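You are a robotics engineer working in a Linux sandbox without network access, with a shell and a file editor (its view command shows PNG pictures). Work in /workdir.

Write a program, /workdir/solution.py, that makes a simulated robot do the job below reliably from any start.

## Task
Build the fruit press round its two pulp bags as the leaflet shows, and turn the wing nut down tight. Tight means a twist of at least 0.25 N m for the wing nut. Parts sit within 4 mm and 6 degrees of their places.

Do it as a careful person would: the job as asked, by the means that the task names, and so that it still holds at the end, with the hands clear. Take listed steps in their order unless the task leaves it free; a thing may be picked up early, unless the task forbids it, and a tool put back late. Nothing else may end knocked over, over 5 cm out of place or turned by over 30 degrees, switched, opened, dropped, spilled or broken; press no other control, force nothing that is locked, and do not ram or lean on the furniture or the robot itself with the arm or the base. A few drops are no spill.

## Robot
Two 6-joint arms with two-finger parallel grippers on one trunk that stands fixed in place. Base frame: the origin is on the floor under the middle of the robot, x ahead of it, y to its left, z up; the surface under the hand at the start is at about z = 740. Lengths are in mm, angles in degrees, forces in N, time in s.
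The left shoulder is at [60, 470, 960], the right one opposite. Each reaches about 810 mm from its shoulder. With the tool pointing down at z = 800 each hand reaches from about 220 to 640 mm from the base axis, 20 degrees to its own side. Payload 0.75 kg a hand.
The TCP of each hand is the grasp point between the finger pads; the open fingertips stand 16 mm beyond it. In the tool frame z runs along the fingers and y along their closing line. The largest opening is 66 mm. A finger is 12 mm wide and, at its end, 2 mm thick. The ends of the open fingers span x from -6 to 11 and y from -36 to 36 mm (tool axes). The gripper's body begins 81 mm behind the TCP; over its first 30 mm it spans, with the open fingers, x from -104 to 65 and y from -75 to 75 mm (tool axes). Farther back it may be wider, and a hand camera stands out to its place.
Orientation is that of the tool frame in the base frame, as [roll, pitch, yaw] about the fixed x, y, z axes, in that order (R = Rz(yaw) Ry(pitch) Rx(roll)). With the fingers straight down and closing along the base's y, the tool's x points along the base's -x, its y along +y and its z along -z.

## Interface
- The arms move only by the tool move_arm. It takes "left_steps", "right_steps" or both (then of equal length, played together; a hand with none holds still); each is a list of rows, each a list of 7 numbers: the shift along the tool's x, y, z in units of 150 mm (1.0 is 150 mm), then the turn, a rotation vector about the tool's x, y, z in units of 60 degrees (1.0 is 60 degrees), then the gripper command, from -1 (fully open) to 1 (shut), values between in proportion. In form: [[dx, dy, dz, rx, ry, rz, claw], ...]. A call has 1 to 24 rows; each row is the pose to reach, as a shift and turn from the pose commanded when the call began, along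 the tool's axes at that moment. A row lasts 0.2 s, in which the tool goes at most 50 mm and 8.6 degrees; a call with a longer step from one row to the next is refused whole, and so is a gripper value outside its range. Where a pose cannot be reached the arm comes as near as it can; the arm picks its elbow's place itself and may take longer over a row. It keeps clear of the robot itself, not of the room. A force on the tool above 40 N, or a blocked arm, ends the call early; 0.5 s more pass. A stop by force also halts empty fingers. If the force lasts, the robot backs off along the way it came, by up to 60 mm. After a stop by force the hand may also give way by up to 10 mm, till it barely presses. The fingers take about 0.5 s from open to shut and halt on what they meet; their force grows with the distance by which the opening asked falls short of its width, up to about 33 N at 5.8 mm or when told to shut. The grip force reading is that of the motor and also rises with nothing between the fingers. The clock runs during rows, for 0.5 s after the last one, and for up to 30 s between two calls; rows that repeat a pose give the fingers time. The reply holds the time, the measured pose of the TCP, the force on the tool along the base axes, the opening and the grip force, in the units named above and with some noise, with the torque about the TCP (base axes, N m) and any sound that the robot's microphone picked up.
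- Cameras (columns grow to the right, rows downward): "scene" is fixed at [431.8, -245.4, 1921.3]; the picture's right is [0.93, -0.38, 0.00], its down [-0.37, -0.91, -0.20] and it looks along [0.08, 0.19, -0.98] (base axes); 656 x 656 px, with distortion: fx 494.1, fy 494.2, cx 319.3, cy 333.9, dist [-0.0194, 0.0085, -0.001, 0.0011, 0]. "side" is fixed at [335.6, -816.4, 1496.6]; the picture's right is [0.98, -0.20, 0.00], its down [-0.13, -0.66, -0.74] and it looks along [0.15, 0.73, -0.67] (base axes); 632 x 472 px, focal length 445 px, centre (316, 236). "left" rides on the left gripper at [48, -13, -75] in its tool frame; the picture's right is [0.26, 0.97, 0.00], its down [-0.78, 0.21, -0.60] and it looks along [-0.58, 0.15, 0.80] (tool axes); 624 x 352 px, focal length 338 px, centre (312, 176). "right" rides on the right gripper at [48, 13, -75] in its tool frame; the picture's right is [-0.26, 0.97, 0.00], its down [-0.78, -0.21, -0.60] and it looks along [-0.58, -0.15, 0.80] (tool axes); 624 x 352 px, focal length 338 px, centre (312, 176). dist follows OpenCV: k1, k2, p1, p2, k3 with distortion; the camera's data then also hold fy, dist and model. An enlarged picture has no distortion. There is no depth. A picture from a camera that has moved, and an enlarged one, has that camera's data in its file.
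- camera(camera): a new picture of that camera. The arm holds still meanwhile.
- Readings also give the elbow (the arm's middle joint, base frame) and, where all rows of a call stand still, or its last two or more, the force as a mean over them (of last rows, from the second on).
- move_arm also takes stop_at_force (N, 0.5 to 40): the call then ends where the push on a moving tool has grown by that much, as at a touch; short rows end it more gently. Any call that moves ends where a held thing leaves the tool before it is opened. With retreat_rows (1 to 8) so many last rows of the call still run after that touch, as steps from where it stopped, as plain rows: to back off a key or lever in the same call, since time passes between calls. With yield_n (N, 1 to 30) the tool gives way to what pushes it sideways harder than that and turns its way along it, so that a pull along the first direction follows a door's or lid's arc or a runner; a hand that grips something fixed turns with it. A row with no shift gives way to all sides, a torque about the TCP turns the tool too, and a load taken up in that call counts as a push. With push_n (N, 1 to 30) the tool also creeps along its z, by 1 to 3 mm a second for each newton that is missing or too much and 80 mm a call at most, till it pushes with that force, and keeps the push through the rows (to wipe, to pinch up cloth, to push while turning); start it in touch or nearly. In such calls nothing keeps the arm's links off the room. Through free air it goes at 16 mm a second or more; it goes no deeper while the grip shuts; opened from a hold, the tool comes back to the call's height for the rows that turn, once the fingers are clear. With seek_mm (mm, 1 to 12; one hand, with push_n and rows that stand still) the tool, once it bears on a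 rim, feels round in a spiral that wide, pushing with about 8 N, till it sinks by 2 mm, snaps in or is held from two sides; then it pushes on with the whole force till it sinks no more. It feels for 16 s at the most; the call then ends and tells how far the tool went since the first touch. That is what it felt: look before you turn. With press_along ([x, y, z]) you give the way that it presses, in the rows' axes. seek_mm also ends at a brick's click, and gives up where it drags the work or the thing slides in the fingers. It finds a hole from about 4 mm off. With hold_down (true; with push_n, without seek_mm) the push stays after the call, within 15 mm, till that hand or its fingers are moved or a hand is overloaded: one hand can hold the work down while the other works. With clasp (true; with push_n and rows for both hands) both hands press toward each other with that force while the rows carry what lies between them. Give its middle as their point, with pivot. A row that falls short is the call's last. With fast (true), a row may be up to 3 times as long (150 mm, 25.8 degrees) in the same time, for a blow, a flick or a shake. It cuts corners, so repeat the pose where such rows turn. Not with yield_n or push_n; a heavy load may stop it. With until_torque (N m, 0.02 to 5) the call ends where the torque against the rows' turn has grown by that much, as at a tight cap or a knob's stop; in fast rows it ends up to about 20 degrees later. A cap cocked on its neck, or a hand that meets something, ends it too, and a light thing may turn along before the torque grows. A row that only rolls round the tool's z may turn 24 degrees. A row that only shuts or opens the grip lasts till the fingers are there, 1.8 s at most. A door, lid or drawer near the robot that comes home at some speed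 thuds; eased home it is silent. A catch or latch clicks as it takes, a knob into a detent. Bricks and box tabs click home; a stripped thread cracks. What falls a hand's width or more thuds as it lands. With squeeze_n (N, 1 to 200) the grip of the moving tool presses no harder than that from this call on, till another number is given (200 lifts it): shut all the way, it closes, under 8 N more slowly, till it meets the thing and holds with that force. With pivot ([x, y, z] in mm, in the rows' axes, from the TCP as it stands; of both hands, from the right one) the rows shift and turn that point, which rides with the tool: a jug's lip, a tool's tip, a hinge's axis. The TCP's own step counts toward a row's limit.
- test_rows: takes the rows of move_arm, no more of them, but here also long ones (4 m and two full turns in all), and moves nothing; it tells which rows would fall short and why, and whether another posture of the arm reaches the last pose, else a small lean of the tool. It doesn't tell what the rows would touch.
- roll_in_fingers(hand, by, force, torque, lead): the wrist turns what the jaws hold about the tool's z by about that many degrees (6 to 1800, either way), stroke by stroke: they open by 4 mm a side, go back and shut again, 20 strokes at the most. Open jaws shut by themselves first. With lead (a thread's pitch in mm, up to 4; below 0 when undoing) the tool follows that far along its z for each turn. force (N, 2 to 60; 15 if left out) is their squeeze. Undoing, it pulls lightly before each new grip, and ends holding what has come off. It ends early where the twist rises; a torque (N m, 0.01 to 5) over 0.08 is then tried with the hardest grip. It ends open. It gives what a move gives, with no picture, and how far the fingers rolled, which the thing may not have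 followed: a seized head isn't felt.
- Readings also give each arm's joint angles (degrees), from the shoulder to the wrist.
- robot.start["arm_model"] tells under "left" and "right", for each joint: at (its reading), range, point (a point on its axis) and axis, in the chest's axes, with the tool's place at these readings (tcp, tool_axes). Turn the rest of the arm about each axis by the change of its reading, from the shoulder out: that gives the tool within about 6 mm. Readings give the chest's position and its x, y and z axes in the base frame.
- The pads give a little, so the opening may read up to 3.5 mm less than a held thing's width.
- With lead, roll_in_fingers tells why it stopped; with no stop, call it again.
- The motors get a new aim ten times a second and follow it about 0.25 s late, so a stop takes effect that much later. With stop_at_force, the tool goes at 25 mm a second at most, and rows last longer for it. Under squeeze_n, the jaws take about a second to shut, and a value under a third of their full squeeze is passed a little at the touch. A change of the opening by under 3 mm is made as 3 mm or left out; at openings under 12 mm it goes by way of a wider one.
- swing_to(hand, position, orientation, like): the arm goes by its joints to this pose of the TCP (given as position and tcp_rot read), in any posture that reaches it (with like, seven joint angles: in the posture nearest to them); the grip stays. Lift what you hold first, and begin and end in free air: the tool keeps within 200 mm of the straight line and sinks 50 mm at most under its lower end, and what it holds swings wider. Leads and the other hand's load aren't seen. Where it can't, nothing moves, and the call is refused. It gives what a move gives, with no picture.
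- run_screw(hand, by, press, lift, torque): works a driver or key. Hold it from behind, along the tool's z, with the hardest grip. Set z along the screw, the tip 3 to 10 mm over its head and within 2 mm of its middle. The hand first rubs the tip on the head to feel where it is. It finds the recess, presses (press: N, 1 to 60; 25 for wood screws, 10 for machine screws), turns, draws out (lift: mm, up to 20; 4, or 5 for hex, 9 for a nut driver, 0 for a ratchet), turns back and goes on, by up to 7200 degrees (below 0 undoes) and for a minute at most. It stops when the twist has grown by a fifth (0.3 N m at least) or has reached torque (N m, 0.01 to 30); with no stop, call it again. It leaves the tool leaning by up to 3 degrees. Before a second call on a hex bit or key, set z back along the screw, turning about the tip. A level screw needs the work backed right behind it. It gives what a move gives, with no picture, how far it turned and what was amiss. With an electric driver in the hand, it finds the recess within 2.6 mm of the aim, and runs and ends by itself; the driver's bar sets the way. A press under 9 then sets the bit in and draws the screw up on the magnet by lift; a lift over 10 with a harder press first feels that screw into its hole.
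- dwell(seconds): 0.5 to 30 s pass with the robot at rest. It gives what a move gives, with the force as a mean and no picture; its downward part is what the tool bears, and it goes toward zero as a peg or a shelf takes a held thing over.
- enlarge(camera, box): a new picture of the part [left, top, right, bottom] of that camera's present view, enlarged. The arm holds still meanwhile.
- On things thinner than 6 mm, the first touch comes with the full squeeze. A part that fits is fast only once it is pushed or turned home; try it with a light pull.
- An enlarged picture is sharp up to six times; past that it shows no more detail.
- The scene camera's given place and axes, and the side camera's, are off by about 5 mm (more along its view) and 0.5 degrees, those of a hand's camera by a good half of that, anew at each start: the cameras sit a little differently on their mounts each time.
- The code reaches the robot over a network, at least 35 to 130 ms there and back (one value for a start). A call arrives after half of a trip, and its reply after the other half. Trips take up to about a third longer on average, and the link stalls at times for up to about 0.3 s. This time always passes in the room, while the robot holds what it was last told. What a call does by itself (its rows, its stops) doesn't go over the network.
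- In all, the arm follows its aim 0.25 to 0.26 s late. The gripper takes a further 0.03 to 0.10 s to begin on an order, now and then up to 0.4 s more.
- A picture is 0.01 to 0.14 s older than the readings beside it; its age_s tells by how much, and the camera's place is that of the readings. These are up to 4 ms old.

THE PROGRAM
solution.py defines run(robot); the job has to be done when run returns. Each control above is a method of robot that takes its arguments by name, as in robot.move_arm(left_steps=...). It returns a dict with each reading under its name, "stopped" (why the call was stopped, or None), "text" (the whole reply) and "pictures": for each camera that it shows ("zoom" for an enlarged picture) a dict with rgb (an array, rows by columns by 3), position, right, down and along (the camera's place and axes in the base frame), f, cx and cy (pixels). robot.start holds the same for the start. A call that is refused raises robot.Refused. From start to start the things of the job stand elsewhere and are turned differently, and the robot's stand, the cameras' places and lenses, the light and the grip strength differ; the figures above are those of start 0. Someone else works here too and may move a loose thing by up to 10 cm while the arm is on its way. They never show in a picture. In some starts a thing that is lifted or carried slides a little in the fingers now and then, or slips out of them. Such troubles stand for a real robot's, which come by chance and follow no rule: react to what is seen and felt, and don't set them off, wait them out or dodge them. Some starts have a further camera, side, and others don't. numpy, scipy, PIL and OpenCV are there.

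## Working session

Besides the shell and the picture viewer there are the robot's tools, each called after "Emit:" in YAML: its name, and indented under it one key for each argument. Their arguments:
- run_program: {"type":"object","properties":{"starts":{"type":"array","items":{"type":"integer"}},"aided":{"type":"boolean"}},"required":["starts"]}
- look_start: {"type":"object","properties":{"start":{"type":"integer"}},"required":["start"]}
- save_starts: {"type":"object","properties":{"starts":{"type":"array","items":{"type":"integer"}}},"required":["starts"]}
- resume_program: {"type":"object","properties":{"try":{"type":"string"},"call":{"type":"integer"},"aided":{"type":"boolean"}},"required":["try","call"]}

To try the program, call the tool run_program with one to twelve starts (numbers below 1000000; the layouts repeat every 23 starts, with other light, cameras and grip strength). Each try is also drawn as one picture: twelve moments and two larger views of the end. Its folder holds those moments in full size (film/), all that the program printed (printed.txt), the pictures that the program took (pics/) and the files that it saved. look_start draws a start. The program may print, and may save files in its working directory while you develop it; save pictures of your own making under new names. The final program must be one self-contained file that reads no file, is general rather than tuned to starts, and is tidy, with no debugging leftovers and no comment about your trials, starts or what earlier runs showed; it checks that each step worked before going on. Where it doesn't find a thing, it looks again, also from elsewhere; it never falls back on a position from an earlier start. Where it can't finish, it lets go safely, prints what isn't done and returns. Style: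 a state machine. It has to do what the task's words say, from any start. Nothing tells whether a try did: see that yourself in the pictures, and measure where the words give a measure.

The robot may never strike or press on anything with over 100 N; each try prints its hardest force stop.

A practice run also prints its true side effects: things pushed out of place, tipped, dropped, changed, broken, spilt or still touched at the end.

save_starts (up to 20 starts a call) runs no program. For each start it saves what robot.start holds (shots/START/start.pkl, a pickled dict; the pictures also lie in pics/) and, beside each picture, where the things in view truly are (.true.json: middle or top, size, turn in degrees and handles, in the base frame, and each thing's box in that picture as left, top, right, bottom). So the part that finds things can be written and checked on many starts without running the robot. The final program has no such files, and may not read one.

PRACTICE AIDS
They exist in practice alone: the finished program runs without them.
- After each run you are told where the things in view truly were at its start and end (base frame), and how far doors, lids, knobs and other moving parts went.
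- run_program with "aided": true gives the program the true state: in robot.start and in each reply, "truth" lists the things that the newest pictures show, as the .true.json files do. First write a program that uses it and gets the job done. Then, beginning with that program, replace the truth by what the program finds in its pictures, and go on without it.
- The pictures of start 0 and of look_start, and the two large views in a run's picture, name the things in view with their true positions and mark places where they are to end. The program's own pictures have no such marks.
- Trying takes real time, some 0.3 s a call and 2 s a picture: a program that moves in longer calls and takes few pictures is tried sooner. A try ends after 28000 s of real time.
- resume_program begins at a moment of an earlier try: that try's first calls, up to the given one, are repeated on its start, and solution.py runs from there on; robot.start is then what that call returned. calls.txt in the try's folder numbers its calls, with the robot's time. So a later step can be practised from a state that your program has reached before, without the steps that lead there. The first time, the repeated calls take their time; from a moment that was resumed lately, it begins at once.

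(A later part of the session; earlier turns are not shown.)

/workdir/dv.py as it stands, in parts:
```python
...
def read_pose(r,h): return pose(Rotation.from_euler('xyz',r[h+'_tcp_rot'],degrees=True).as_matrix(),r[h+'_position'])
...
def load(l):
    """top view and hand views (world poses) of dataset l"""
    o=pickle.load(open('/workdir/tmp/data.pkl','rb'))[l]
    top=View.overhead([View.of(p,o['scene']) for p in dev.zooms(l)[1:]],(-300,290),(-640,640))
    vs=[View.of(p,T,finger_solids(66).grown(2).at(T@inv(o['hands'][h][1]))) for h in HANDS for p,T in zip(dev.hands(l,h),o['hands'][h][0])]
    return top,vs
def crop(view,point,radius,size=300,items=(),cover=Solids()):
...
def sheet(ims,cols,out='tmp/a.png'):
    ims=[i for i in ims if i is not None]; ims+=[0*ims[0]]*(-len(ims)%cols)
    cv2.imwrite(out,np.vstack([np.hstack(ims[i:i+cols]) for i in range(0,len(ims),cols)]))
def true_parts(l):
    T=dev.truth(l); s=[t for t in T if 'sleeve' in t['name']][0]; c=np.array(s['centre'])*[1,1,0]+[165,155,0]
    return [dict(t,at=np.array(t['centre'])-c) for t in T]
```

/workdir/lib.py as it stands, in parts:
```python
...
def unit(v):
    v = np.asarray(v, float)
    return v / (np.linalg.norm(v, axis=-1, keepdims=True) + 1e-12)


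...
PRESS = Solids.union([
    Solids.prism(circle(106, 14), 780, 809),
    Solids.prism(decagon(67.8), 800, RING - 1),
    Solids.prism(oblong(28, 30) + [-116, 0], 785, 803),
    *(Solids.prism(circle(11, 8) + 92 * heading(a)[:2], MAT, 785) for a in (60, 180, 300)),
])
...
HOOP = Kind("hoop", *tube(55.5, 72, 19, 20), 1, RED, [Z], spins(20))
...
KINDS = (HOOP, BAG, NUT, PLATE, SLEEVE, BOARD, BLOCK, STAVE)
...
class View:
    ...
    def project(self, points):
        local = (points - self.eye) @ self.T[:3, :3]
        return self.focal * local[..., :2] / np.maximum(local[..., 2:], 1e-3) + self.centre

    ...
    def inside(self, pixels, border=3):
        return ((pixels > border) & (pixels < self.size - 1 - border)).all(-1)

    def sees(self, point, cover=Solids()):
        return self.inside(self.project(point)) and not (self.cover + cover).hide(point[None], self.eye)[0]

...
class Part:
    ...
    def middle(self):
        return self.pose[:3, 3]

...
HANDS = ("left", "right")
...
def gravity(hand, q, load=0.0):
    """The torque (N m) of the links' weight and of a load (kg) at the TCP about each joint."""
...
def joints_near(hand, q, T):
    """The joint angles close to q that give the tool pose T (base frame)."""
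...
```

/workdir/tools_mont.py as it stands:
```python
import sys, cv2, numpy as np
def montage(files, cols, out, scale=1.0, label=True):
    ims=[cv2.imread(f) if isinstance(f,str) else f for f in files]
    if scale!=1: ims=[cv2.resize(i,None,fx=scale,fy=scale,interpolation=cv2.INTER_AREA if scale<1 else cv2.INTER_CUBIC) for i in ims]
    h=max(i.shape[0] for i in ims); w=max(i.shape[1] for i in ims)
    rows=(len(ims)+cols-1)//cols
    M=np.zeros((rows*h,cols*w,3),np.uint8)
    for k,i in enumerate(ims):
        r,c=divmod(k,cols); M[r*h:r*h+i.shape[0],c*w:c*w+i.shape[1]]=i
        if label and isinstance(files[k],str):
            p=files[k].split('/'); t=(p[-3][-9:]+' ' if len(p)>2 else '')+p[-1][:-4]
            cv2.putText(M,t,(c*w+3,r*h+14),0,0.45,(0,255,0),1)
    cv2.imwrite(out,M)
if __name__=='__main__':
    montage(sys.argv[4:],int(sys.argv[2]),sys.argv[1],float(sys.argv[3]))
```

View /workdir/start0/pics/000_scene.png

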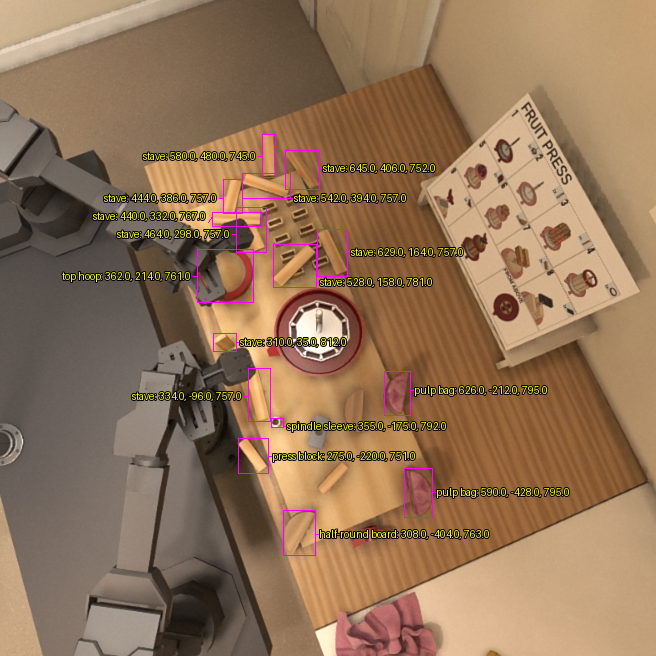

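```bash
cd /workdir; ls runs; ls tmp | head -100; ls runs/001_start0 runs/001_start0/pics | head -50; cat dev.py
```

```text
003_start0
004_start0
005_start0
005_start23
006_start0
006_start1
006_start10
006_start11
006_start2
006_start3
006_start4
006_start5
006_start6
006_start7
006_start8
006_start9
007_start12
007_start13
007_start14
007_start15
007_start16
007_start17
007_start18
007_start19
007_start20
007_start21
007_start22
008_start0
008_start12
009_start0
009_start12
010_start0
011_start1
011_start18
011_start27
011_start4
011_start6
012_start6
G.pkl
V.pkl
V2.pkl
V3.pkl
a.png
an3.py
an3b.py
an4.py
an5.py
an6.py
b.png
cal.pkl
cal2.pkl
cal3.pkl
data.pkl
e0.png
e1.png
e2.png
e3.png
e4.png
e5.png
edges.py
f0.png
f1.png
f10.png
f11.png
f12.png
f13.png
f14.png
f15.png
f16.png
f17.png
f18.png
f19.png
f2.png
f20.png
f21.png
f22.png
f3.png
f4.png
f5.png
f6.png
f7.png
f8.png
f9.png
fing_005_start0_left.png
fing_005_start0_right.png
fing_005_start23_left.png
fing_005_start23_right.png
fitk.py
g0.png
g1.png
g2.png
g3.png
g4.png
grip.py
log.pkl
m.png
mkdata.py
o1.txt
o2.txt
parts0.pkl
parts1.pkl
parts10.pkl
parts11.pkl
parts12.pkl
parts13.pkl
parts14.pkl
parts15.pkl
parts16.pkl
parts17.pkl
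parts18.pkl
parts19.pkl
parts2.pkl
parts20.pkl
parts21.pkl
parts22.pkl
parts3.pkl
parts4.pkl
parts5.pkl
parts6.pkl
parts7.pkl
parts8.pkl
parts9.pkl
s_bag.png
s_block.png
s_board.png
s_hoop.png
s_nut.png
s_plate.png
s_sleeve.png
s_stave.png
t1.py
t10.py
t11.py
t12.py
t13.py
t14.py
t15.py
t16.py
import pickle, json, cv2, numpy as np
from tools_mont import montage
def start(s): return pickle.load(open(f'/workdir/shots/{s}/start.pkl','rb'))
def truth(s): return json.load(open(f'/workdir/shots/{s}/pics/000_scene.true.json'))['things']
def proj(p,X):
    X=np.asarray(X,float); d=X-np.asarray(p['position'])
    x=d@np.asarray(p['right']); y=d@np.asarray(p['down']); z=d@np.asarray(p['along'])
    x=x/z; y=y/z
    if 'dist' in p:
        k1,k2,p1,p2,k3=p['dist']; r2=x*x+y*y; g=1+k1*r2+k2*r2*r2+k3*r2**3
        x,y=x*g+2*p1*x*y+p2*(r2+2*x*x), y*g+p1*(r2+2*y*y)+2*p2*x*y
    return np.stack([p['f']*x+p['cx'],p.get('fy',p['f'])*y+p['cy']],-1)
def top(p,z=757,x0=200,x1=820,y0=-620,y1=680,res=1.0):
    xs=np.arange(x1,x0,-res); ys=np.arange(y1,y0,-res)
    X,Y=np.meshgrid(xs,ys,indexing='ij')
    uv=proj(p,np.stack([X,Y,np.full_like(X,z)],-1)).astype(np.float32)
    return cv2.remap(p['rgb'][...,::-1].copy(),uv[...,0]-.5,uv[...,1]-.5,cv2.INTER_CUBIC)
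def loadpic(path):
    p=json.load(open(path[:-4]+'.json'))
    for k in ('position','right','down','along','dist'):
        if k in p: p[k]=np.array(p[k],float)
    p['rgb']=cv2.imread(path)[...,::-1].copy()
    return p
def ray(p,u,v):
    d=np.asarray(p['along'])+np.asarray(p['right'])*(u-p['cx'])/p['f']+np.asarray(p['down'])*(v-p['cy'])/p.get('fy',p['f'])
    return np.asarray(p['position'],float), d/np.linalg.norm(d)
def tri(*obs):
    A=np.zeros((3,3)); b=np.zeros(3)
    for p,u,v in obs:
        o,d=ray(p,u,v); M=np.eye(3)-np.outer(d,d); A+=M; b+=M@o
    X=np.linalg.solve(A,b)
    return X.round(1),[round(float(np.linalg.norm(np.cross(X-ray(*o)[0],ray(*o)[1]))),1) for o in obs]
def onz(p,u,v,z):
    o,d=ray(p,u,v); return o+d*(z-o[2])/d[2]
import glob
def rundir(l): return glob.glob(f'/workdir/runs/00[67]_start{l}')[0]
def zooms(l): return [loadpic(f) for f in sorted(glob.glob(rundir(l)+'/pics/*_zoom.png'))]
def hands(l,h): return [loadpic(f) for f in sorted(glob.glob(rundir(l)+f'/pics/*_{h}.png'))][1:]
def mosaic(Z,z=757,x0=220,x1=820,y0=-560,y1=660,res=1.0):
    xs=np.arange(x1,x0,-res); ys=np.arange(y1,y0,-res)
    X,Y=np.meshgrid(xs,ys,indexing='ij'); P=np.stack([X,Y,np.full_like(X,z)],-1)
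    out=np.zeros(X.shape+(3,),np.uint8); best=np.full(X.shape,-1e9)
    for p in Z:
        uv=proj(p,P).astype(np.float32); H,W=p['rgb'].shape[:2]
        m=np.minimum(np.minimum(uv[...,0],W-uv[...,0]),np.minimum(uv[...,1],H-uv[...,1]))
        im=cv2.remap(p['rgb'][...,::-1].copy(),uv[...,0]-.5,uv[...,1]-.5,cv2.INTER_CUBIC)
        k=(m>best)&(m>0); out[k]=im[k]; best[k]=m[k]
    return outls: cannot access 'runs/001_start0': No such file or directory
ls: cannot access 'runs/001_start0/pics': No such file or directory
```

```bash
cd /workdir; ls runs/003_start0/pics runs/004_start0/pics | head -60; ls pics | head; ls tmp/*.png | tr '\n' ' '
```

```text
runs/003_start0/pics:
000_left.json
000_left.png
000_right.json
000_right.png
000_scene.json
000_scene.png
000_side.json
000_side.png
001_zoom.json
001_zoom.png
002_zoom.json
002_zoom.png
003_zoom.json
003_zoom.png
004_zoom.json
004_zoom.png
005_zoom.json
005_zoom.png
006_zoom.json
006_zoom.png
007_zoom.json
007_zoom.png
008_zoom.json
008_zoom.png
009_zoom.json
009_zoom.png
010_zoom.json
010_zoom.png
011_zoom.json
011_zoom.png
012_zoom.json
012_zoom.png
013_zoom.json
013_zoom.png
014_zoom.json
014_zoom.png
015_zoom.json
015_zoom.png
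016_zoom.json
016_zoom.png
017_zoom.json
017_zoom.png

runs/004_start0/pics:
000_left.json
000_left.png
000_right.json
000_right.png
000_scene.json
000_scene.png
000_side.json
000_side.png
007_left.json
007_left.png
008_scene.json
008_scene.png
009_zoom.json
009_zoom.png
013_scene.json
tmp/a.png tmp/b.png tmp/e0.png tmp/e1.png tmp/e2.png tmp/e3.png tmp/e4.png tmp/e5.png tmp/f0.png tmp/f1.png tmp/f10.png tmp/f11.png tmp/f12.png tmp/f13.png tmp/f14.png tmp/f15.png tmp/f16.png tmp/f17.png tmp/f18.png tmp/f19.png tmp/f2.png tmp/f20.png tmp/f21.png tmp/f22.png tmp/f3.png tmp/f4.png tmp/f5.png tmp/f6.png tmp/f7.png tmp/f8.png tmp/f9.png tmp/fing_005_start0_left.png tmp/fing_005_start0_right.png tmp/fing_005_start23_left.png tmp/fing_005_start23_right.png tmp/g0.png tmp/g1.png tmp/g2.png tmp/g3.png tmp/g4.png tmp/m.png tmp/s_bag.png tmp/s_block.png tmp/s_board.png tmp/s_hoop.png tmp/s_nut.png tmp/s_plate.png tmp/s_sleeve.png tmp/s_stave.png tmp/top0.png tmp/top1.png tmp/top10.png tmp/top11.png tmp/top12.png tmp/top13.png tmp/top14.png tmp/top15.png tmp/top16.png tmp/top17.png tmp/top18.png tmp/top19.png tmp/top2.png tmp/top20.png tmp/top21.png tmp/top22.png tmp/top3.png tmp/top4.png tmp/top5.png tmp/top6.png tmp/top7.png tmp/top8.png tmp/top9.png tmp/tops0.png tmp/tops12.png tmp/tops18.png tmp/tops6.png 
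```

View /workdir/tmp/s_bag.png

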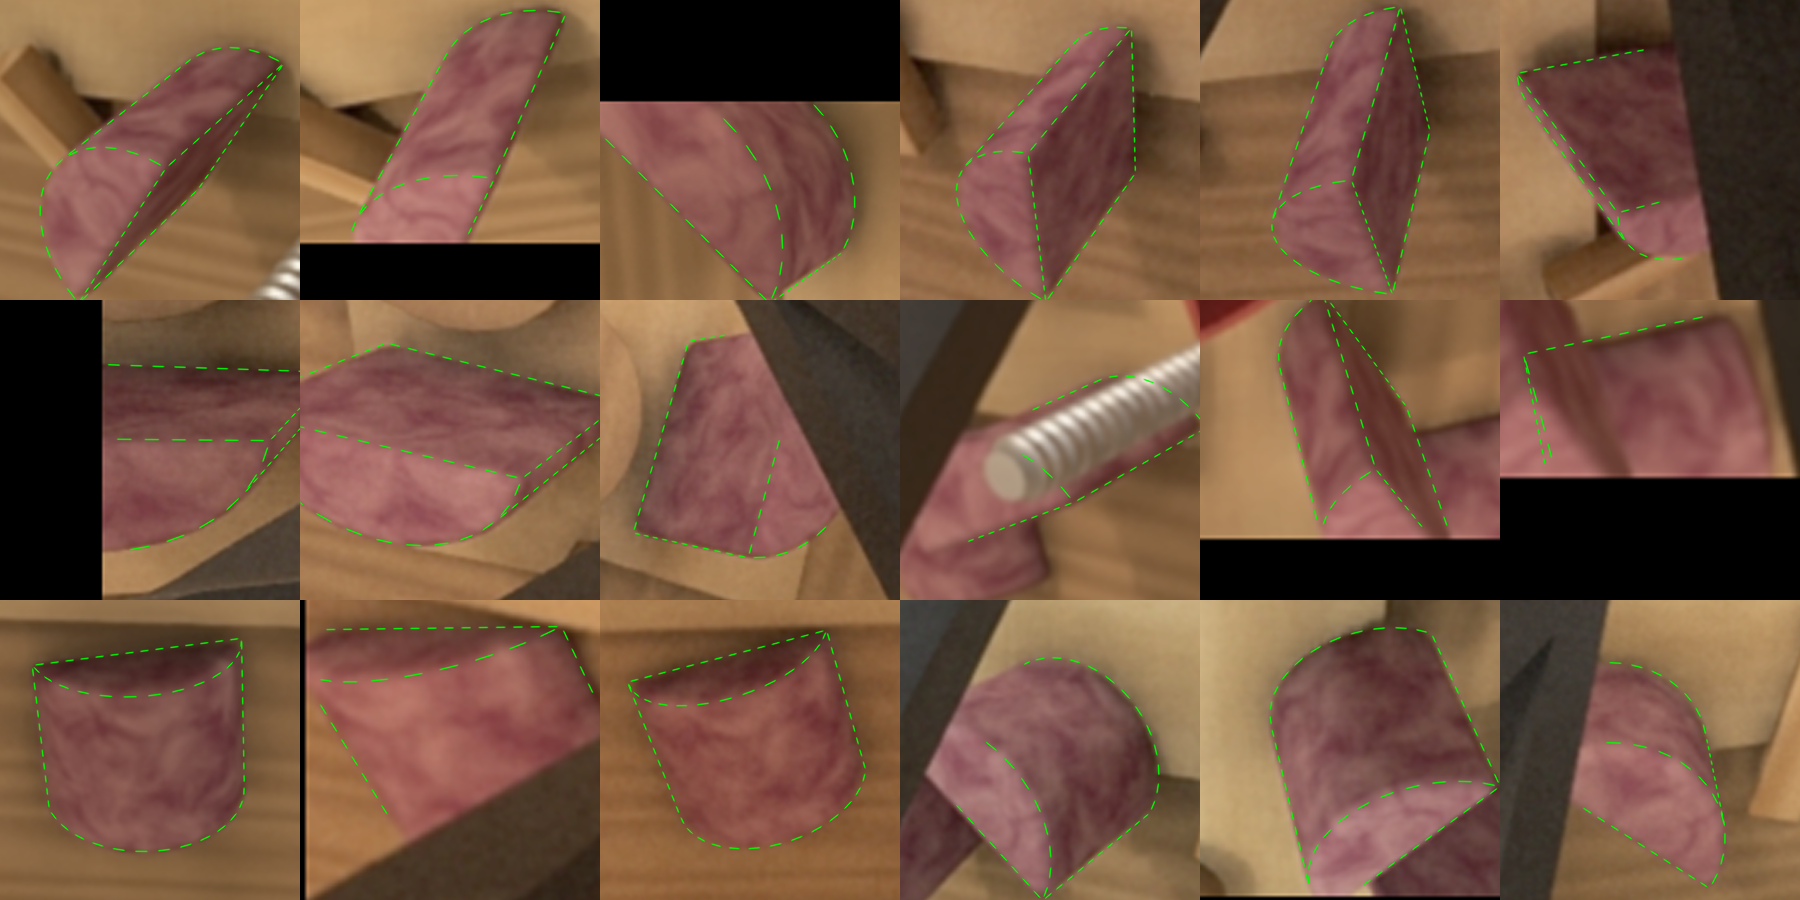

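View /workdir/tmp/s_nut.png

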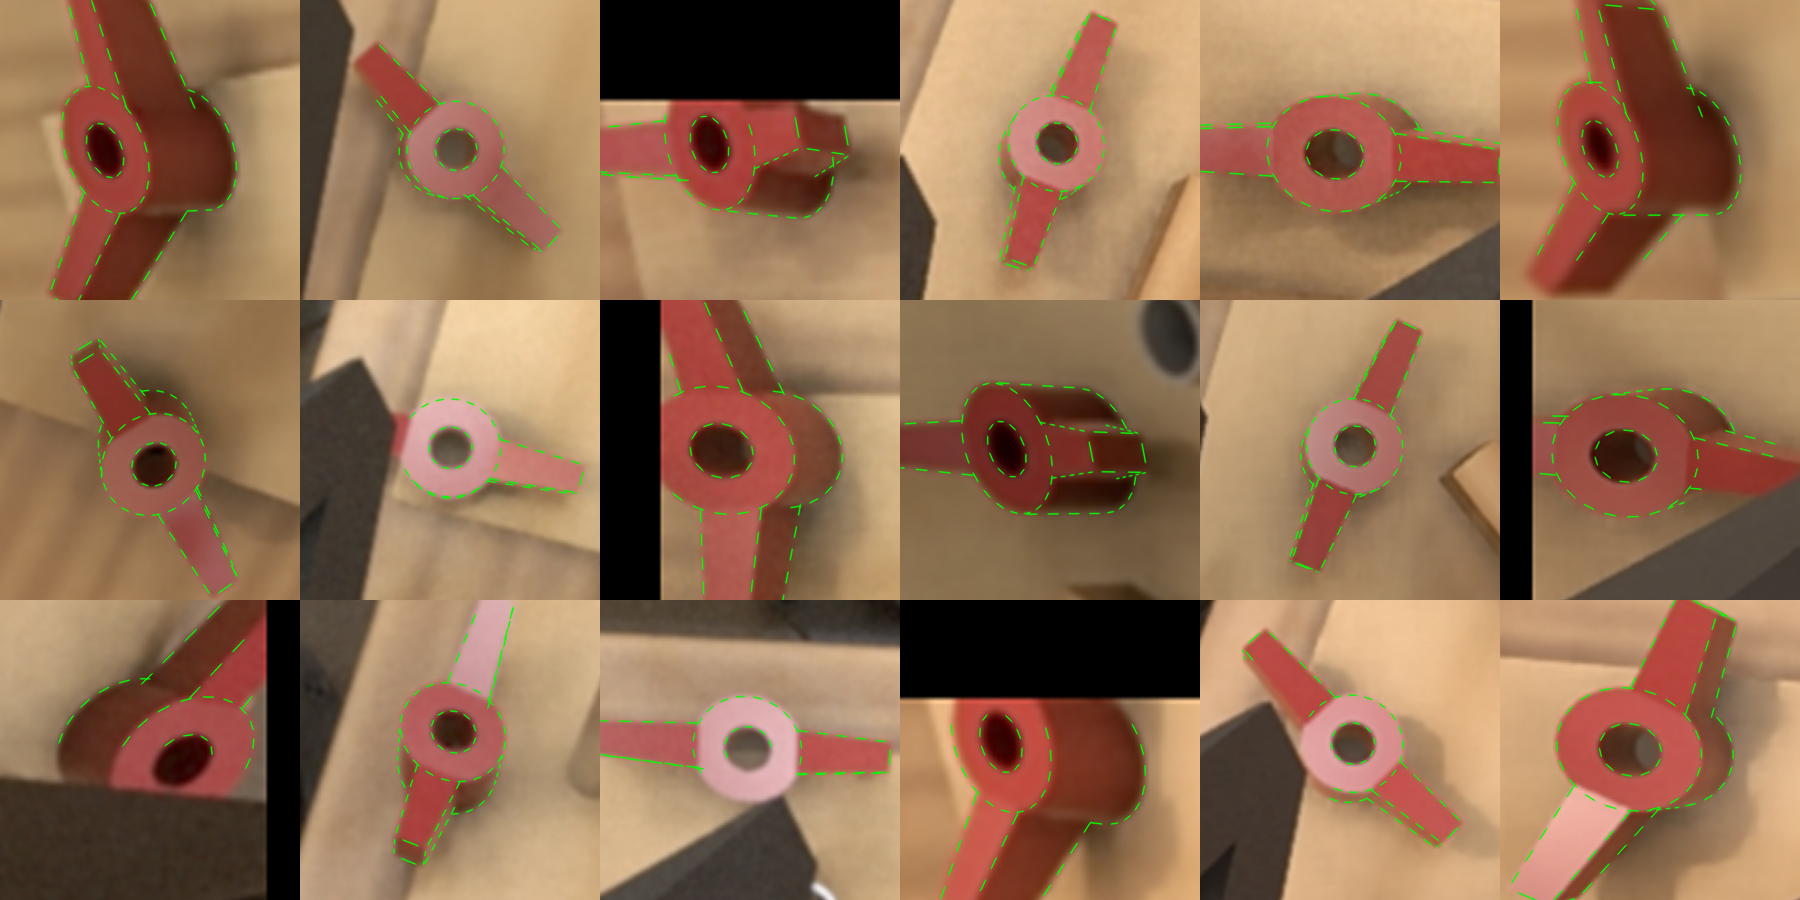

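```bash
cd /workdir; ./py - <<'E'
import cv2,glob,numpy as np
fs=sorted(glob.glob('runs/003_start0/pics/*_zoom.png'))
ims=[cv2.resize(cv2.imread(f),(220,220)) for f in fs]
for i,im in enumerate(ims): cv2.putText(im,fs[i][-12:-9],(5,20),0,.7,(0,255,0),2)
ims+=[0*ims[0]]*(-len(ims)%6)
cv2.imwrite('tmp/a.png',np.vstack([np.hstack(ims[i:i+6]) for i in range(0,len(ims),6)]))
E
```

```text
(no output)
```

View /workdir/tmp/a.png

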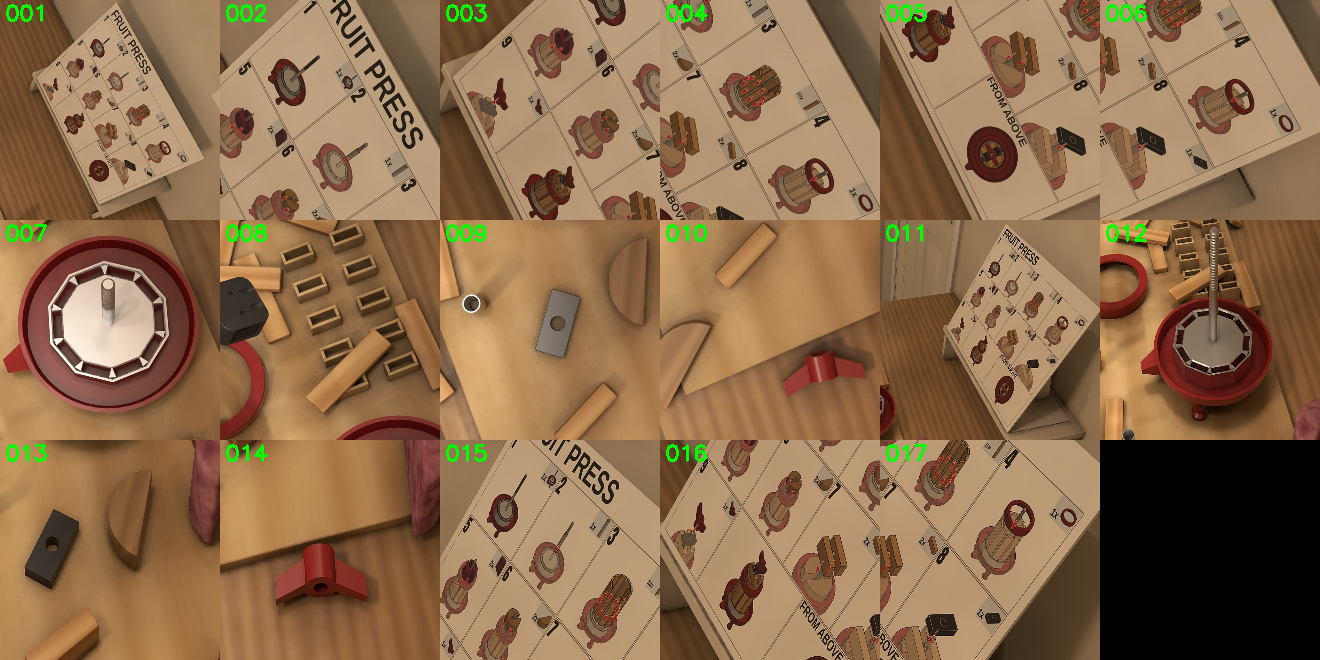

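```bash
cd /workdir; ./py - <<'E'
import cv2,glob,numpy as np
fs=['runs/003_start0/pics/%03d_zoom.png'%i for i in (4,5,6,3)]
ims=[cv2.imread(f) for f in fs]
print([i.shape for i in ims])
def r(im,a=57):
    h,w=im.shape[:2]; M=cv2.getRotationMatrix2D((w/2,h/2),a,1.25); M[:,2]+=[(900-w)/2,(800-h)/2]
    return cv2.warpAffine((255*(im/255)**.7).astype(np.uint8),M,(900,800),flags=cv2.INTER_CUBIC)
ims=[r(i) for i in ims]
cv2.imwrite('tmp/a.png',np.vstack([np.hstack(ims[:2]),np.hstack(ims[2:])]))
E
```

```text
[(656, 656, 3), (656, 656, 3), (656, 656, 3), (656, 656, 3)]
```

View /workdir/tmp/a.png

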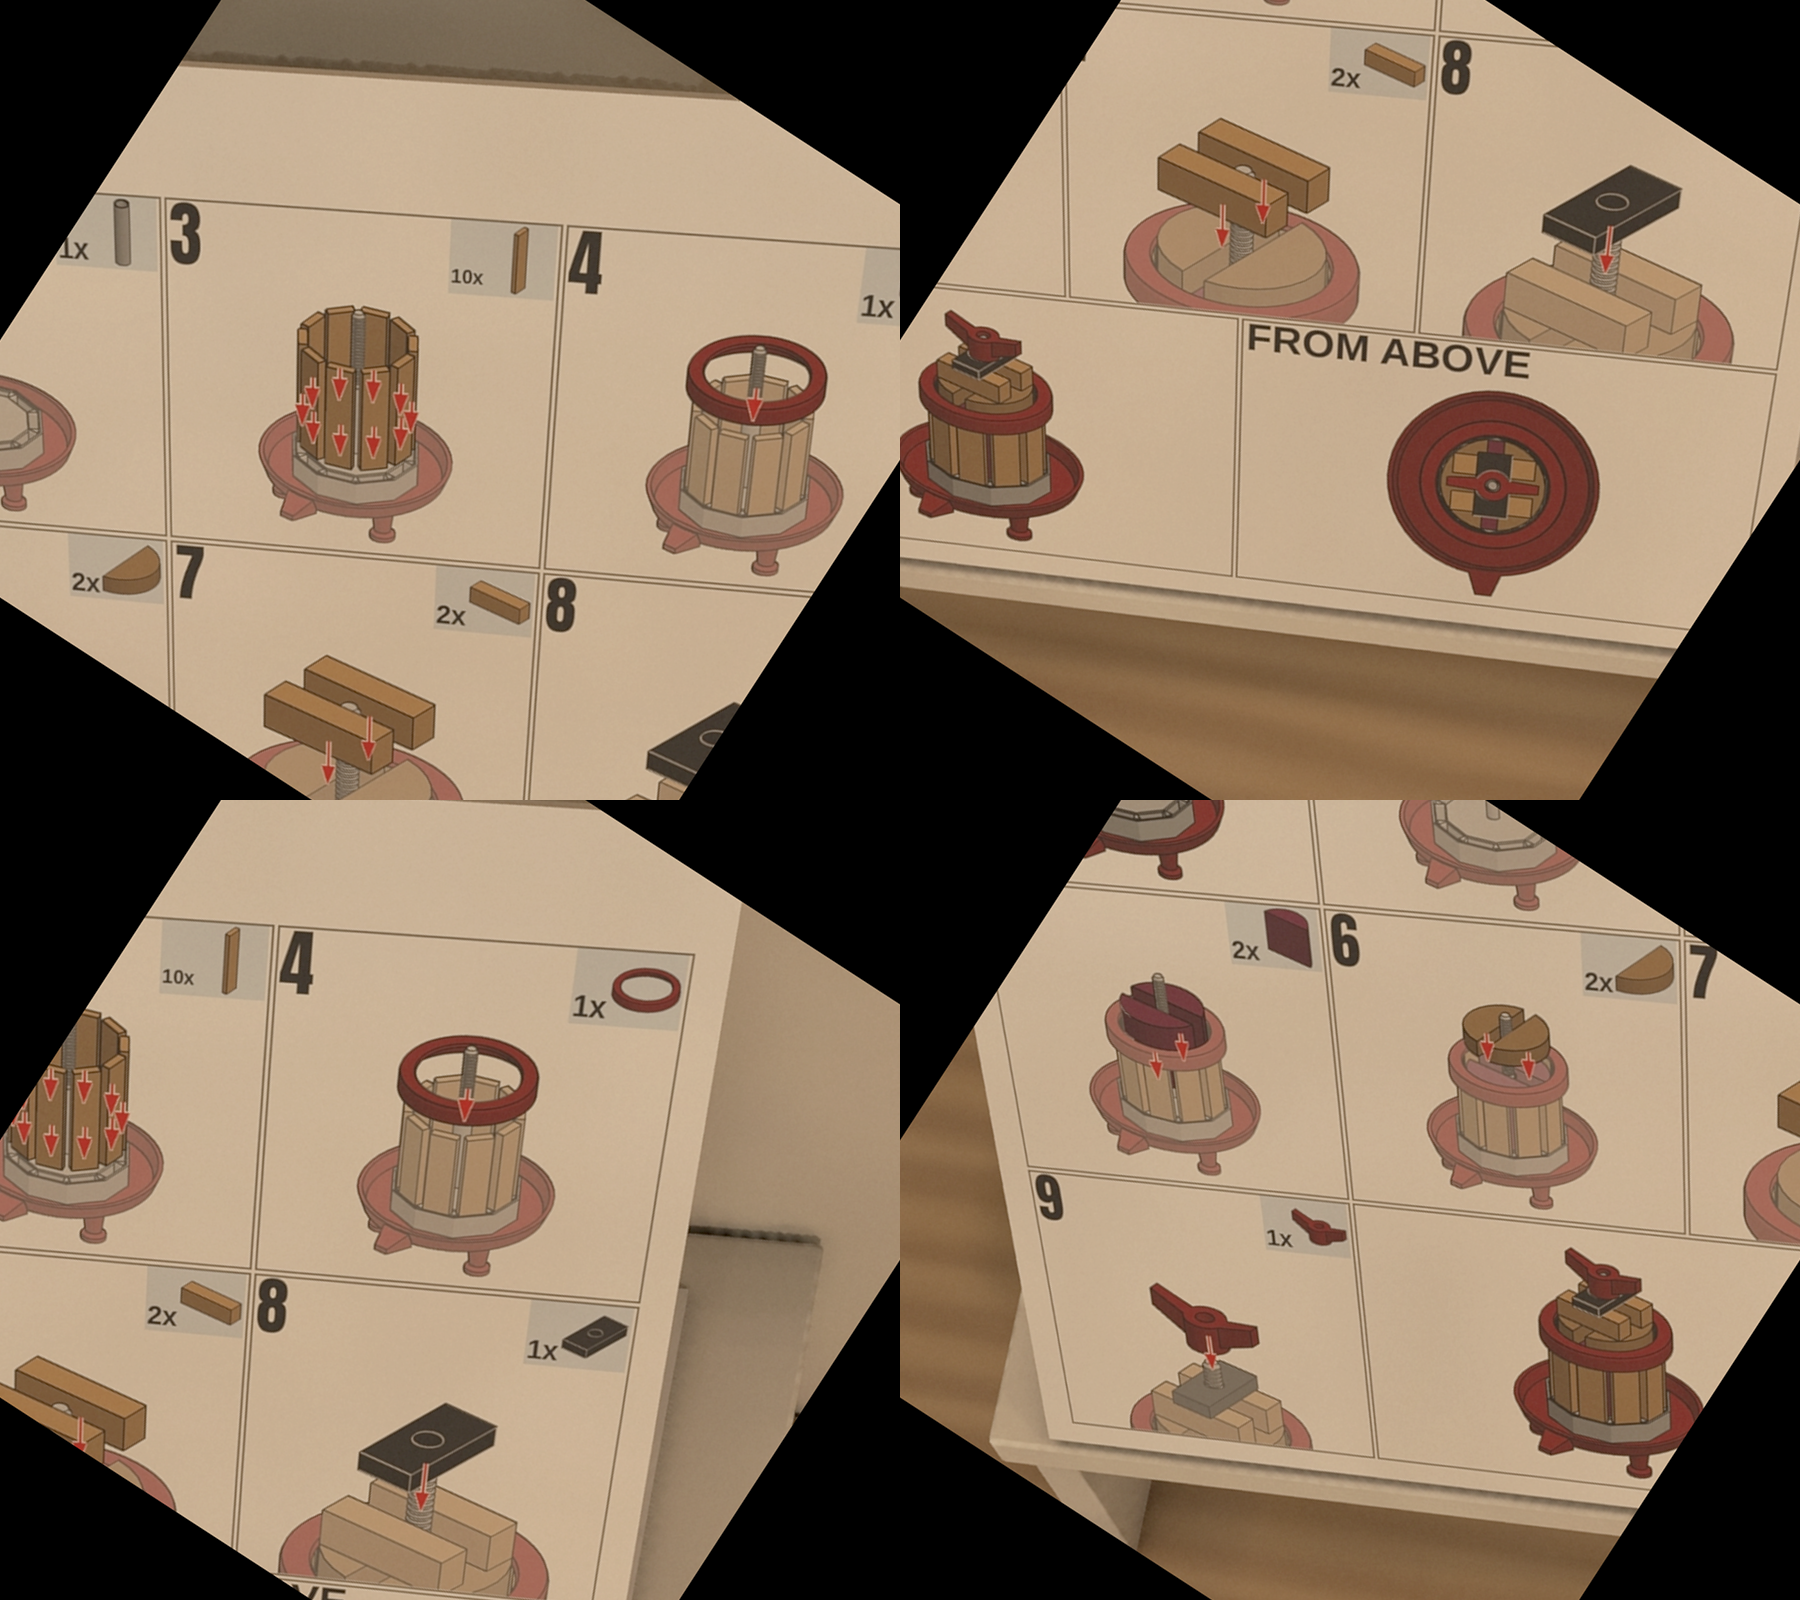

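```bash
cd /workdir; ./py - <<'E'
from dv import *
K={k.name:k for k in KINDS}
ims=[]
for l in (1,3,4,7,8,10,12,14):
    top,vs=load(l); P=[Part(K[n],T,q) for n,T,q in pickle.load(open(f'tmp/parts{l}.pkl','rb'))]
    p=[p for p in P if p.kind is HOOP][0]
    vv=sorted([v for v in vs if v.sees(p.middle,PRESS) and v.inside(v.project(p.middle),70)],key=lambda v:unit(v.eye-p.middle)[2])
    if vv: ims.append(crop(vv[0],p.middle,85,400)); print(l,unit(vv[0].eye-p.middle)[2].round(2),p.middle.round(1))
sheet(ims,4)
for l in range(23):
    print(l,[(t['at'].round().astype(int).tolist(),t['tilt']) for t in true_parts(l) if 'bag' in t['name']])
L=pickle.load(open('runs/011_start1/log.pkl','rb')); print(L[0]['r']['text'][:900])
E
cat runs/011_start1/calls.txt | head -12
```

```text
1 0.89 [-126.4  204.   761.7]
3 0.99 [-173.7  225.6  761.4]
4 0.98 [-132.6  327.9  763. ]
7 0.94 [-127.4  278.   762.7]
8 0.98 [-125.5  250.1  761.1]
10 0.93 [-170.9  247.   761.1]
12 0.91 [-170.6  321.6  761.3]
14 0.99 [-184.   316.2  762.1]
0 [([106, -192, 795], 0), ([70, -408, 795], 0)]
1 [([107, -205, 795], 0), ([-30, -476, 760], 90)]
2 [([128, -255, 793], 15), ([-185, -261, 795], 0)]
3 [([127, -197, 793], 15), ([34, -367, 795], 0)]
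4 [([104, -193, 795], 0), ([176, -315, 760], 90)]
5 [([92, -212, 795], 0), ([129, -374, 793], 14)]
6 [([75, -195, 795], 0), ([87, -358, 795], 0)]
7 [([99, -208, 795], 0), ([175, -349, 760], 90)]
8 [([87, -214, 795], 0), ([132, -314, 792], 13)]
9 [([152, -136, 763], 90), ([84, -419, 795], 0)]
10 [([63, -260, 795], 0), ([33, -493, 760], 90)]
11 [([33, -184, 795], 0), ([67, -332, 795], 0)]
12 [([84, -331, 795], 0), ([-110, -288, 795], 0)]
13 [([87, -217, 795], 0), ([-71, -307, 795], 0)]
14 [([109, -244, 795], 0), ([111, -371, 795], 0)]
15 [([-74, -237, 795], 0), ([114, -360, 795], 0)]
16 [([86, -212, 795], 0), ([166, -271, 760], 90)]
17 [([127, -173, 793], 15), ([100, -322, 795], 0)]
18 [([75, -195, 795], 0), ([98, -384, 795], 0)]
19 [([104, -213, 795], 0), ([169, -339, 766], 95)]
20 [([105, -180, 795], 0), ([73, -354, 795], 0)]
21 [([106, -205, 795], 0), ([108, -348, 795], 0)]
22 [([75, -195, 795], 0), ([103, -401, 795], 0)]
time: 7.5
left_position: [402.1, 143.8, 1084.1]
left_tcp_rot: [-165.7, 1.7, 154.3]
left_contact_force: [-7.8, 5.6, -5.3]
left_mean force: [-7.07, 5.2, -3.78]
left_moment: [0.14, -0.02, -0.01]
left_opening: 65.9
left_finger_force: 0.0
left_joint angles: [38.0, 20.2, 0.0, 58.9, 13.6, 96.0, 14.0]
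left_elbow: [186.1, 372.0, 1221.2]
right_position: [116.3, -469.8, 1103.5]
right_tcp_rot: [180.0, 6.0, -179.9]
right_contact_force: [2.4, -0.9, 1.5]
right_mean force: [1.74, -0.96, 2.35]
right_moment: [0.06, -0.15, 0.04]
right_opening: 65.9
right_finger_force: 0.1
right_joint angles: [0.1, -59.9, 0.0, 122.0, 0.0, 111.9, -0.1]
right_elbow: [-170.1, -469.8, 1161.9]
left joints allow a turn about the tool's z of: [180.0, -160.0]
chest position: [-0.1, -0.0, 960.0]
chest axes: [[1.0, 0.0, 0.0], [0.0, 1.0, 0.0], [0.0, 0.0, 1.0]]
1 2.2 s swing_to
2 4.3 s swing_to
3 4.4 s enlarge
4 6.8 s swing_to
5 7.5 s move_arm
6 7.6 s camera
7 8.4 s move_arm
8 8.5 s camera
9 9.3 s move_arm
10 9.4 s camera
11 10.2 s move_arm
12 10.3 s camera
```

View /workdir/tmp/a.png

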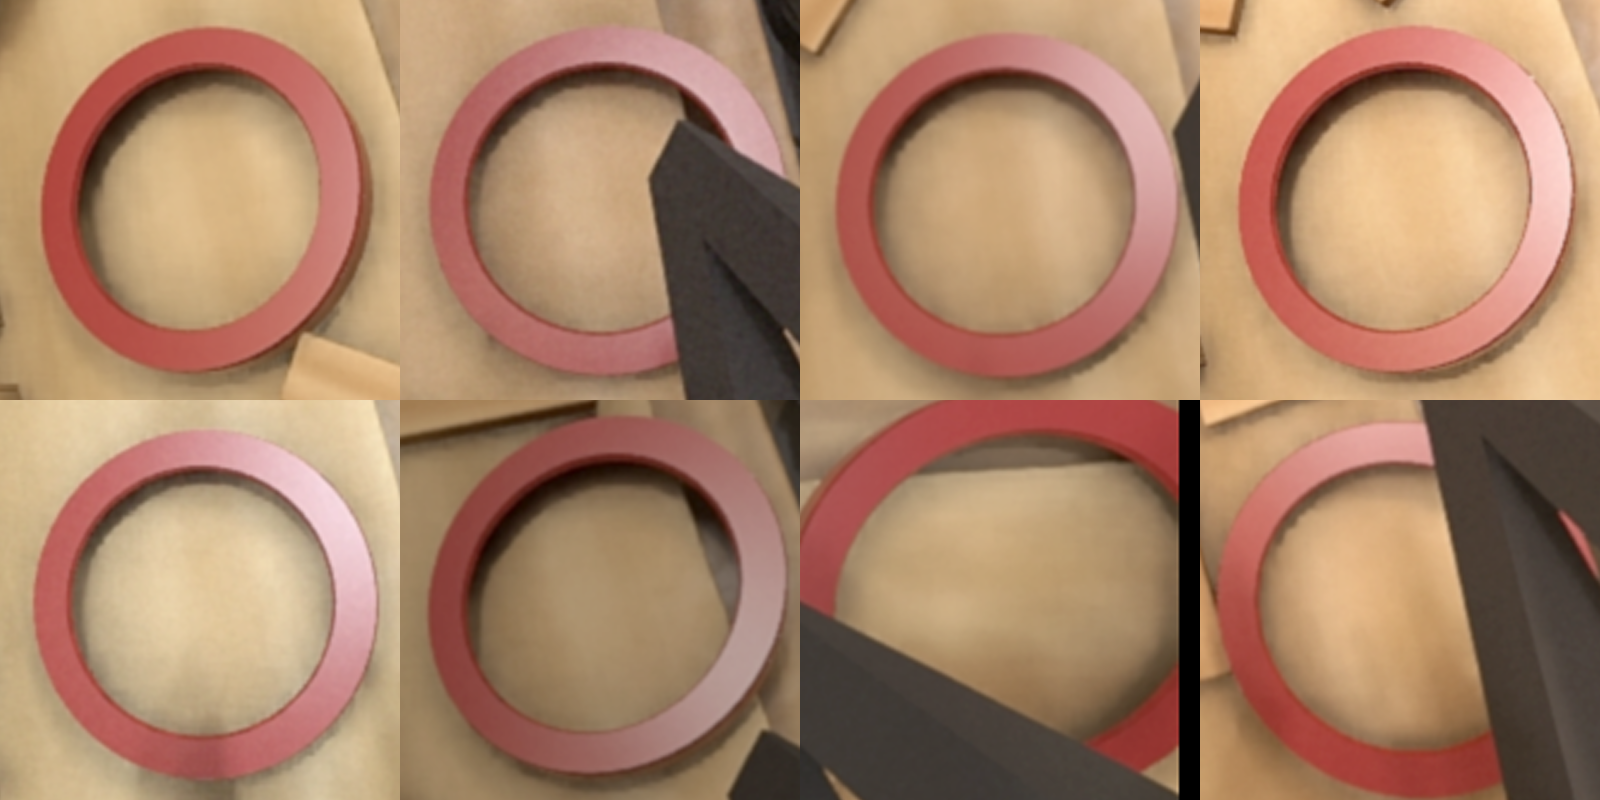

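```bash
cd /workdir; cat exp6.py | head -40; ./py - <<'E'
from dv import *
for f in sorted(glob.glob('runs/01[12]_*/log.pkl')):
    L=pickle.load(open(f,'rb'))
    for h in HANDS:
        E=[e for e in L if e['h']==h and 'cmd' in e]
        if not E: continue
        Q=np.array([joints_near(h,np.delete(e['r'][h+'_joint angles'],2),read_pose(e['r'],h)) for e in E]); C=np.array([e['cmd'] for e in E])
        tau=gravity(h,Q); d=np.diff(Q,axis=0,prepend=Q[:1]); same=np.array([False]+[a['tag']==b['tag'] for a,b in zip(E,E[1:])])
        out=''
        for j in range(6):
            m=same&(np.abs(d[:,j])>1)
            if m.sum()>5:
                A=np.c_[np.ones(m.sum()),-np.sign(d[m,j])]; x=np.linalg.lstsq(A,(Q-C)[m,j],rcond=None)[0]; out+=f' | q{j+1} sag {x[0]:.2f} band {x[1]:.2f} res {np.std((Q-C)[m,j]-A@x):.2f} tau {tau[m,j].mean():.1f}'
            else: out+=f' | q{j+1} mean {(Q-C)[:,j].mean():.2f} tau {tau[:,j].mean():.1f}'
        print(f[5:-8],h[0],out)
E
```

```text
import pickle
LOG=[]
class Arm0:
    def __init__(s,robot,h): s.robot=robot; s.h=h; s.grip=-1
    def swing(s,q):
        q=np.array(q,float); T=forward(s.h,q)
        s.r=s.robot.swing_to(hand=s.h,position=list(T[:3,3]),orientation=list(Rotation.from_matrix(T[:3,:3]).as_euler('xyz',degrees=True)),like=list(np.insert(q,2,0)))
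        s.cmd=T; s.q=q
    def to(s,q):
        q=np.array(q,float); n=int(max(1,np.ceil(np.abs(q-s.q).sum()/6))); rows=[]
        for p in np.linspace(s.q,q,n+1)[1:]:
            d=twist(inv(s.cmd)@forward(s.h,p)); rows.append([*(d[:3]/150),*(d[3:]/60),s.grip])
        s.r=s.robot.move_arm(**{s.h+'_steps':rows}); s.q=q; s.cmd=forward(s.h,q)
    def snap(s,tag):
        p=s.robot.camera(camera=s.h)['pictures'][s.h]
        LOG.append(dict(h=s.h,tag=tag,cmd=s.q.copy(),r={k:v for k,v in s.r.items() if k!='pictures'}))
def run(robot):
    A={h:Arm0(robot,h) for h in HANDS}; park=np.array([0,-45,118,0,107,0.])
    for h in A: A[h].swing(park)
    robot.enlarge(camera='scene',box=[0,0,656,656])
    for h in A:
        a=A[h]
        for q in ([33,46.5,24,26,113,22],[33,30,50,26,104,22],[40,12,70,14,84,25],[33,46.5,24,26,113,22]):
            q=np.array(q,float); a.swing(q); a.snap('swing')
            a.r=robot.dwell(seconds=1.5); a.snap('dwell')
            a.to(q); a.snap('zero')
            a.to(q+[0,-3,6,0,-3,0]); a.snap('back')
            a.to(q); a.snap('again')
            a.swing(park)
    pickle.dump(LOG,open('log.pkl','wb'))
011_start1 l  | q1 mean -0.05 tau 0.0 | q2 mean 0.75 tau 5.7 | q3 mean 0.36 tau 4.4 | q4 sag -0.01 band 0.30 res 0.11 tau -0.0 | q5 sag 0.12 band 0.30 res 0.18 tau 0.0 | q6 sag -0.10 band 0.24 res 0.39 tau 0.0
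011_start1 r  | q1 mean -0.04 tau 0.0 | q2 mean 0.70 tau 5.7 | q3 mean 0.36 tau 4.4 | q4 sag -0.03 band 0.41 res 0.09 tau -0.0 | q5 sag 0.25 band 0.28 res 0.13 tau 0.0 | q6 sag 0.04 band 0.13 res 0.26 tau 0.0
011_start18 l  | q1 mean -0.04 tau 0.0 | q2 mean 0.74 tau 5.7 | q3 mean 0.32 tau 4.4 | q4 sag -0.01 band 0.36 res 0.12 tau -0.0 | q5 sag 0.20 band 0.33 res 0.16 tau 0.0 | q6 sag -0.01 band 0.18 res 0.25 tau 0.0
011_start18 r  | q1 mean 0.00 tau 0.0 | q2 mean 0.73 tau 5.7 | q3 mean 0.34 tau 4.4 | q4 sag -0.05 band 0.32 res 0.14 tau -0.0 | q5 sag 0.29 band 0.38 res 0.16 tau 0.0 | q6 sag 0.02 band 0.21 res 0.26 tau 0.0
011_start27 l  | q1 mean -0.02 tau 0.0 | q2 mean 0.62 tau 5.7 | q3 mean 0.51 tau 4.4 | q4 sag -0.04 band 0.33 res 0.14 tau -0.0 | q5 sag -0.05 band 0.45 res 0.20 tau 0.0 | q6 sag 0.11 band 0.07 res 0.28 tau 0.0
011_start27 r  | q1 mean -0.03 tau 0.0 | q2 mean 0.77 tau 5.7 | q3 mean 0.40 tau 4.4 | q4 sag 0.01 band 0.32 res 0.14 tau -0.0 | q5 sag -0.03 band 0.30 res 0.21 tau 0.0 | q6 sag 0.05 band 0.30 res 0.20 tau 0.0
011_start4 l  | q1 mean -0.03 tau 0.0 | q2 mean 0.78 tau 5.7 | q3 mean 0.27 tau 4.4 | q4 sag -0.10 band 0.41 res 0.12 tau -0.0 | q5 sag 0.19 band 0.33 res 0.20 tau 0.0 | q6 sag -0.03 band 0.16 res 0.30 tau 0.0
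011_start4 r  | q1 mean -0.03 tau 0.0 | q2 mean 0.79 tau 5.7 | q3 mean 0.40 tau 4.4 | q4 sag 0.08 band 0.29 res 0.15 tau -0.0 | q5 sag 0.07 band 0.34 res 0.16 tau 0.0 | q6 sag 0.04 band 0.39 res 0.23 tau 0.0
011_start6 l  | q1 mean -0.02 tau 0.0 | q2 mean 0.78 tau 5.7 | q3 mean 0.31 tau 4.4 | q4 sag -0.01 band 0.33 res 0.10 tau -0.0 | q5 sag 0.23 band 0.44 res 0.20 tau 0.0 | q6 sag -0.02 band 0.43 res 0.19 tau 0.0
011_start6 r  | q1 mean -0.03 tau 0.0 | q2 mean 0.78 tau 5.7 | q3 mean 0.37 tau 4.4 | q4 sag 0.03 band 0.38 res 0.12 tau -0.0 | q5 sag 0.07 band 0.42 res 0.21 tau 0.0 | q6 sag 0.09 band 0.12 res 0.27 tau 0.0
012_start6 l  | q1 mean -0.07 tau 0.0 | q2 mean 0.65 tau 8.7 | q3 mean 0.92 tau 4.2 | q4 mean -0.22 tau -0.3 | q5 mean -0.04 tau 0.2 | q6 mean -0.08 tau 0.1
012_start6 r  | q1 mean -0.02 tau 0.0 | q2 mean 0.67 tau 8.7 | q3 mean 0.72 tau 4.2 | q4 mean -0.29 tau -0.3 | q5 mean -0.10 tau 0.2 | q6 mean 0.01 tau 0.1
```

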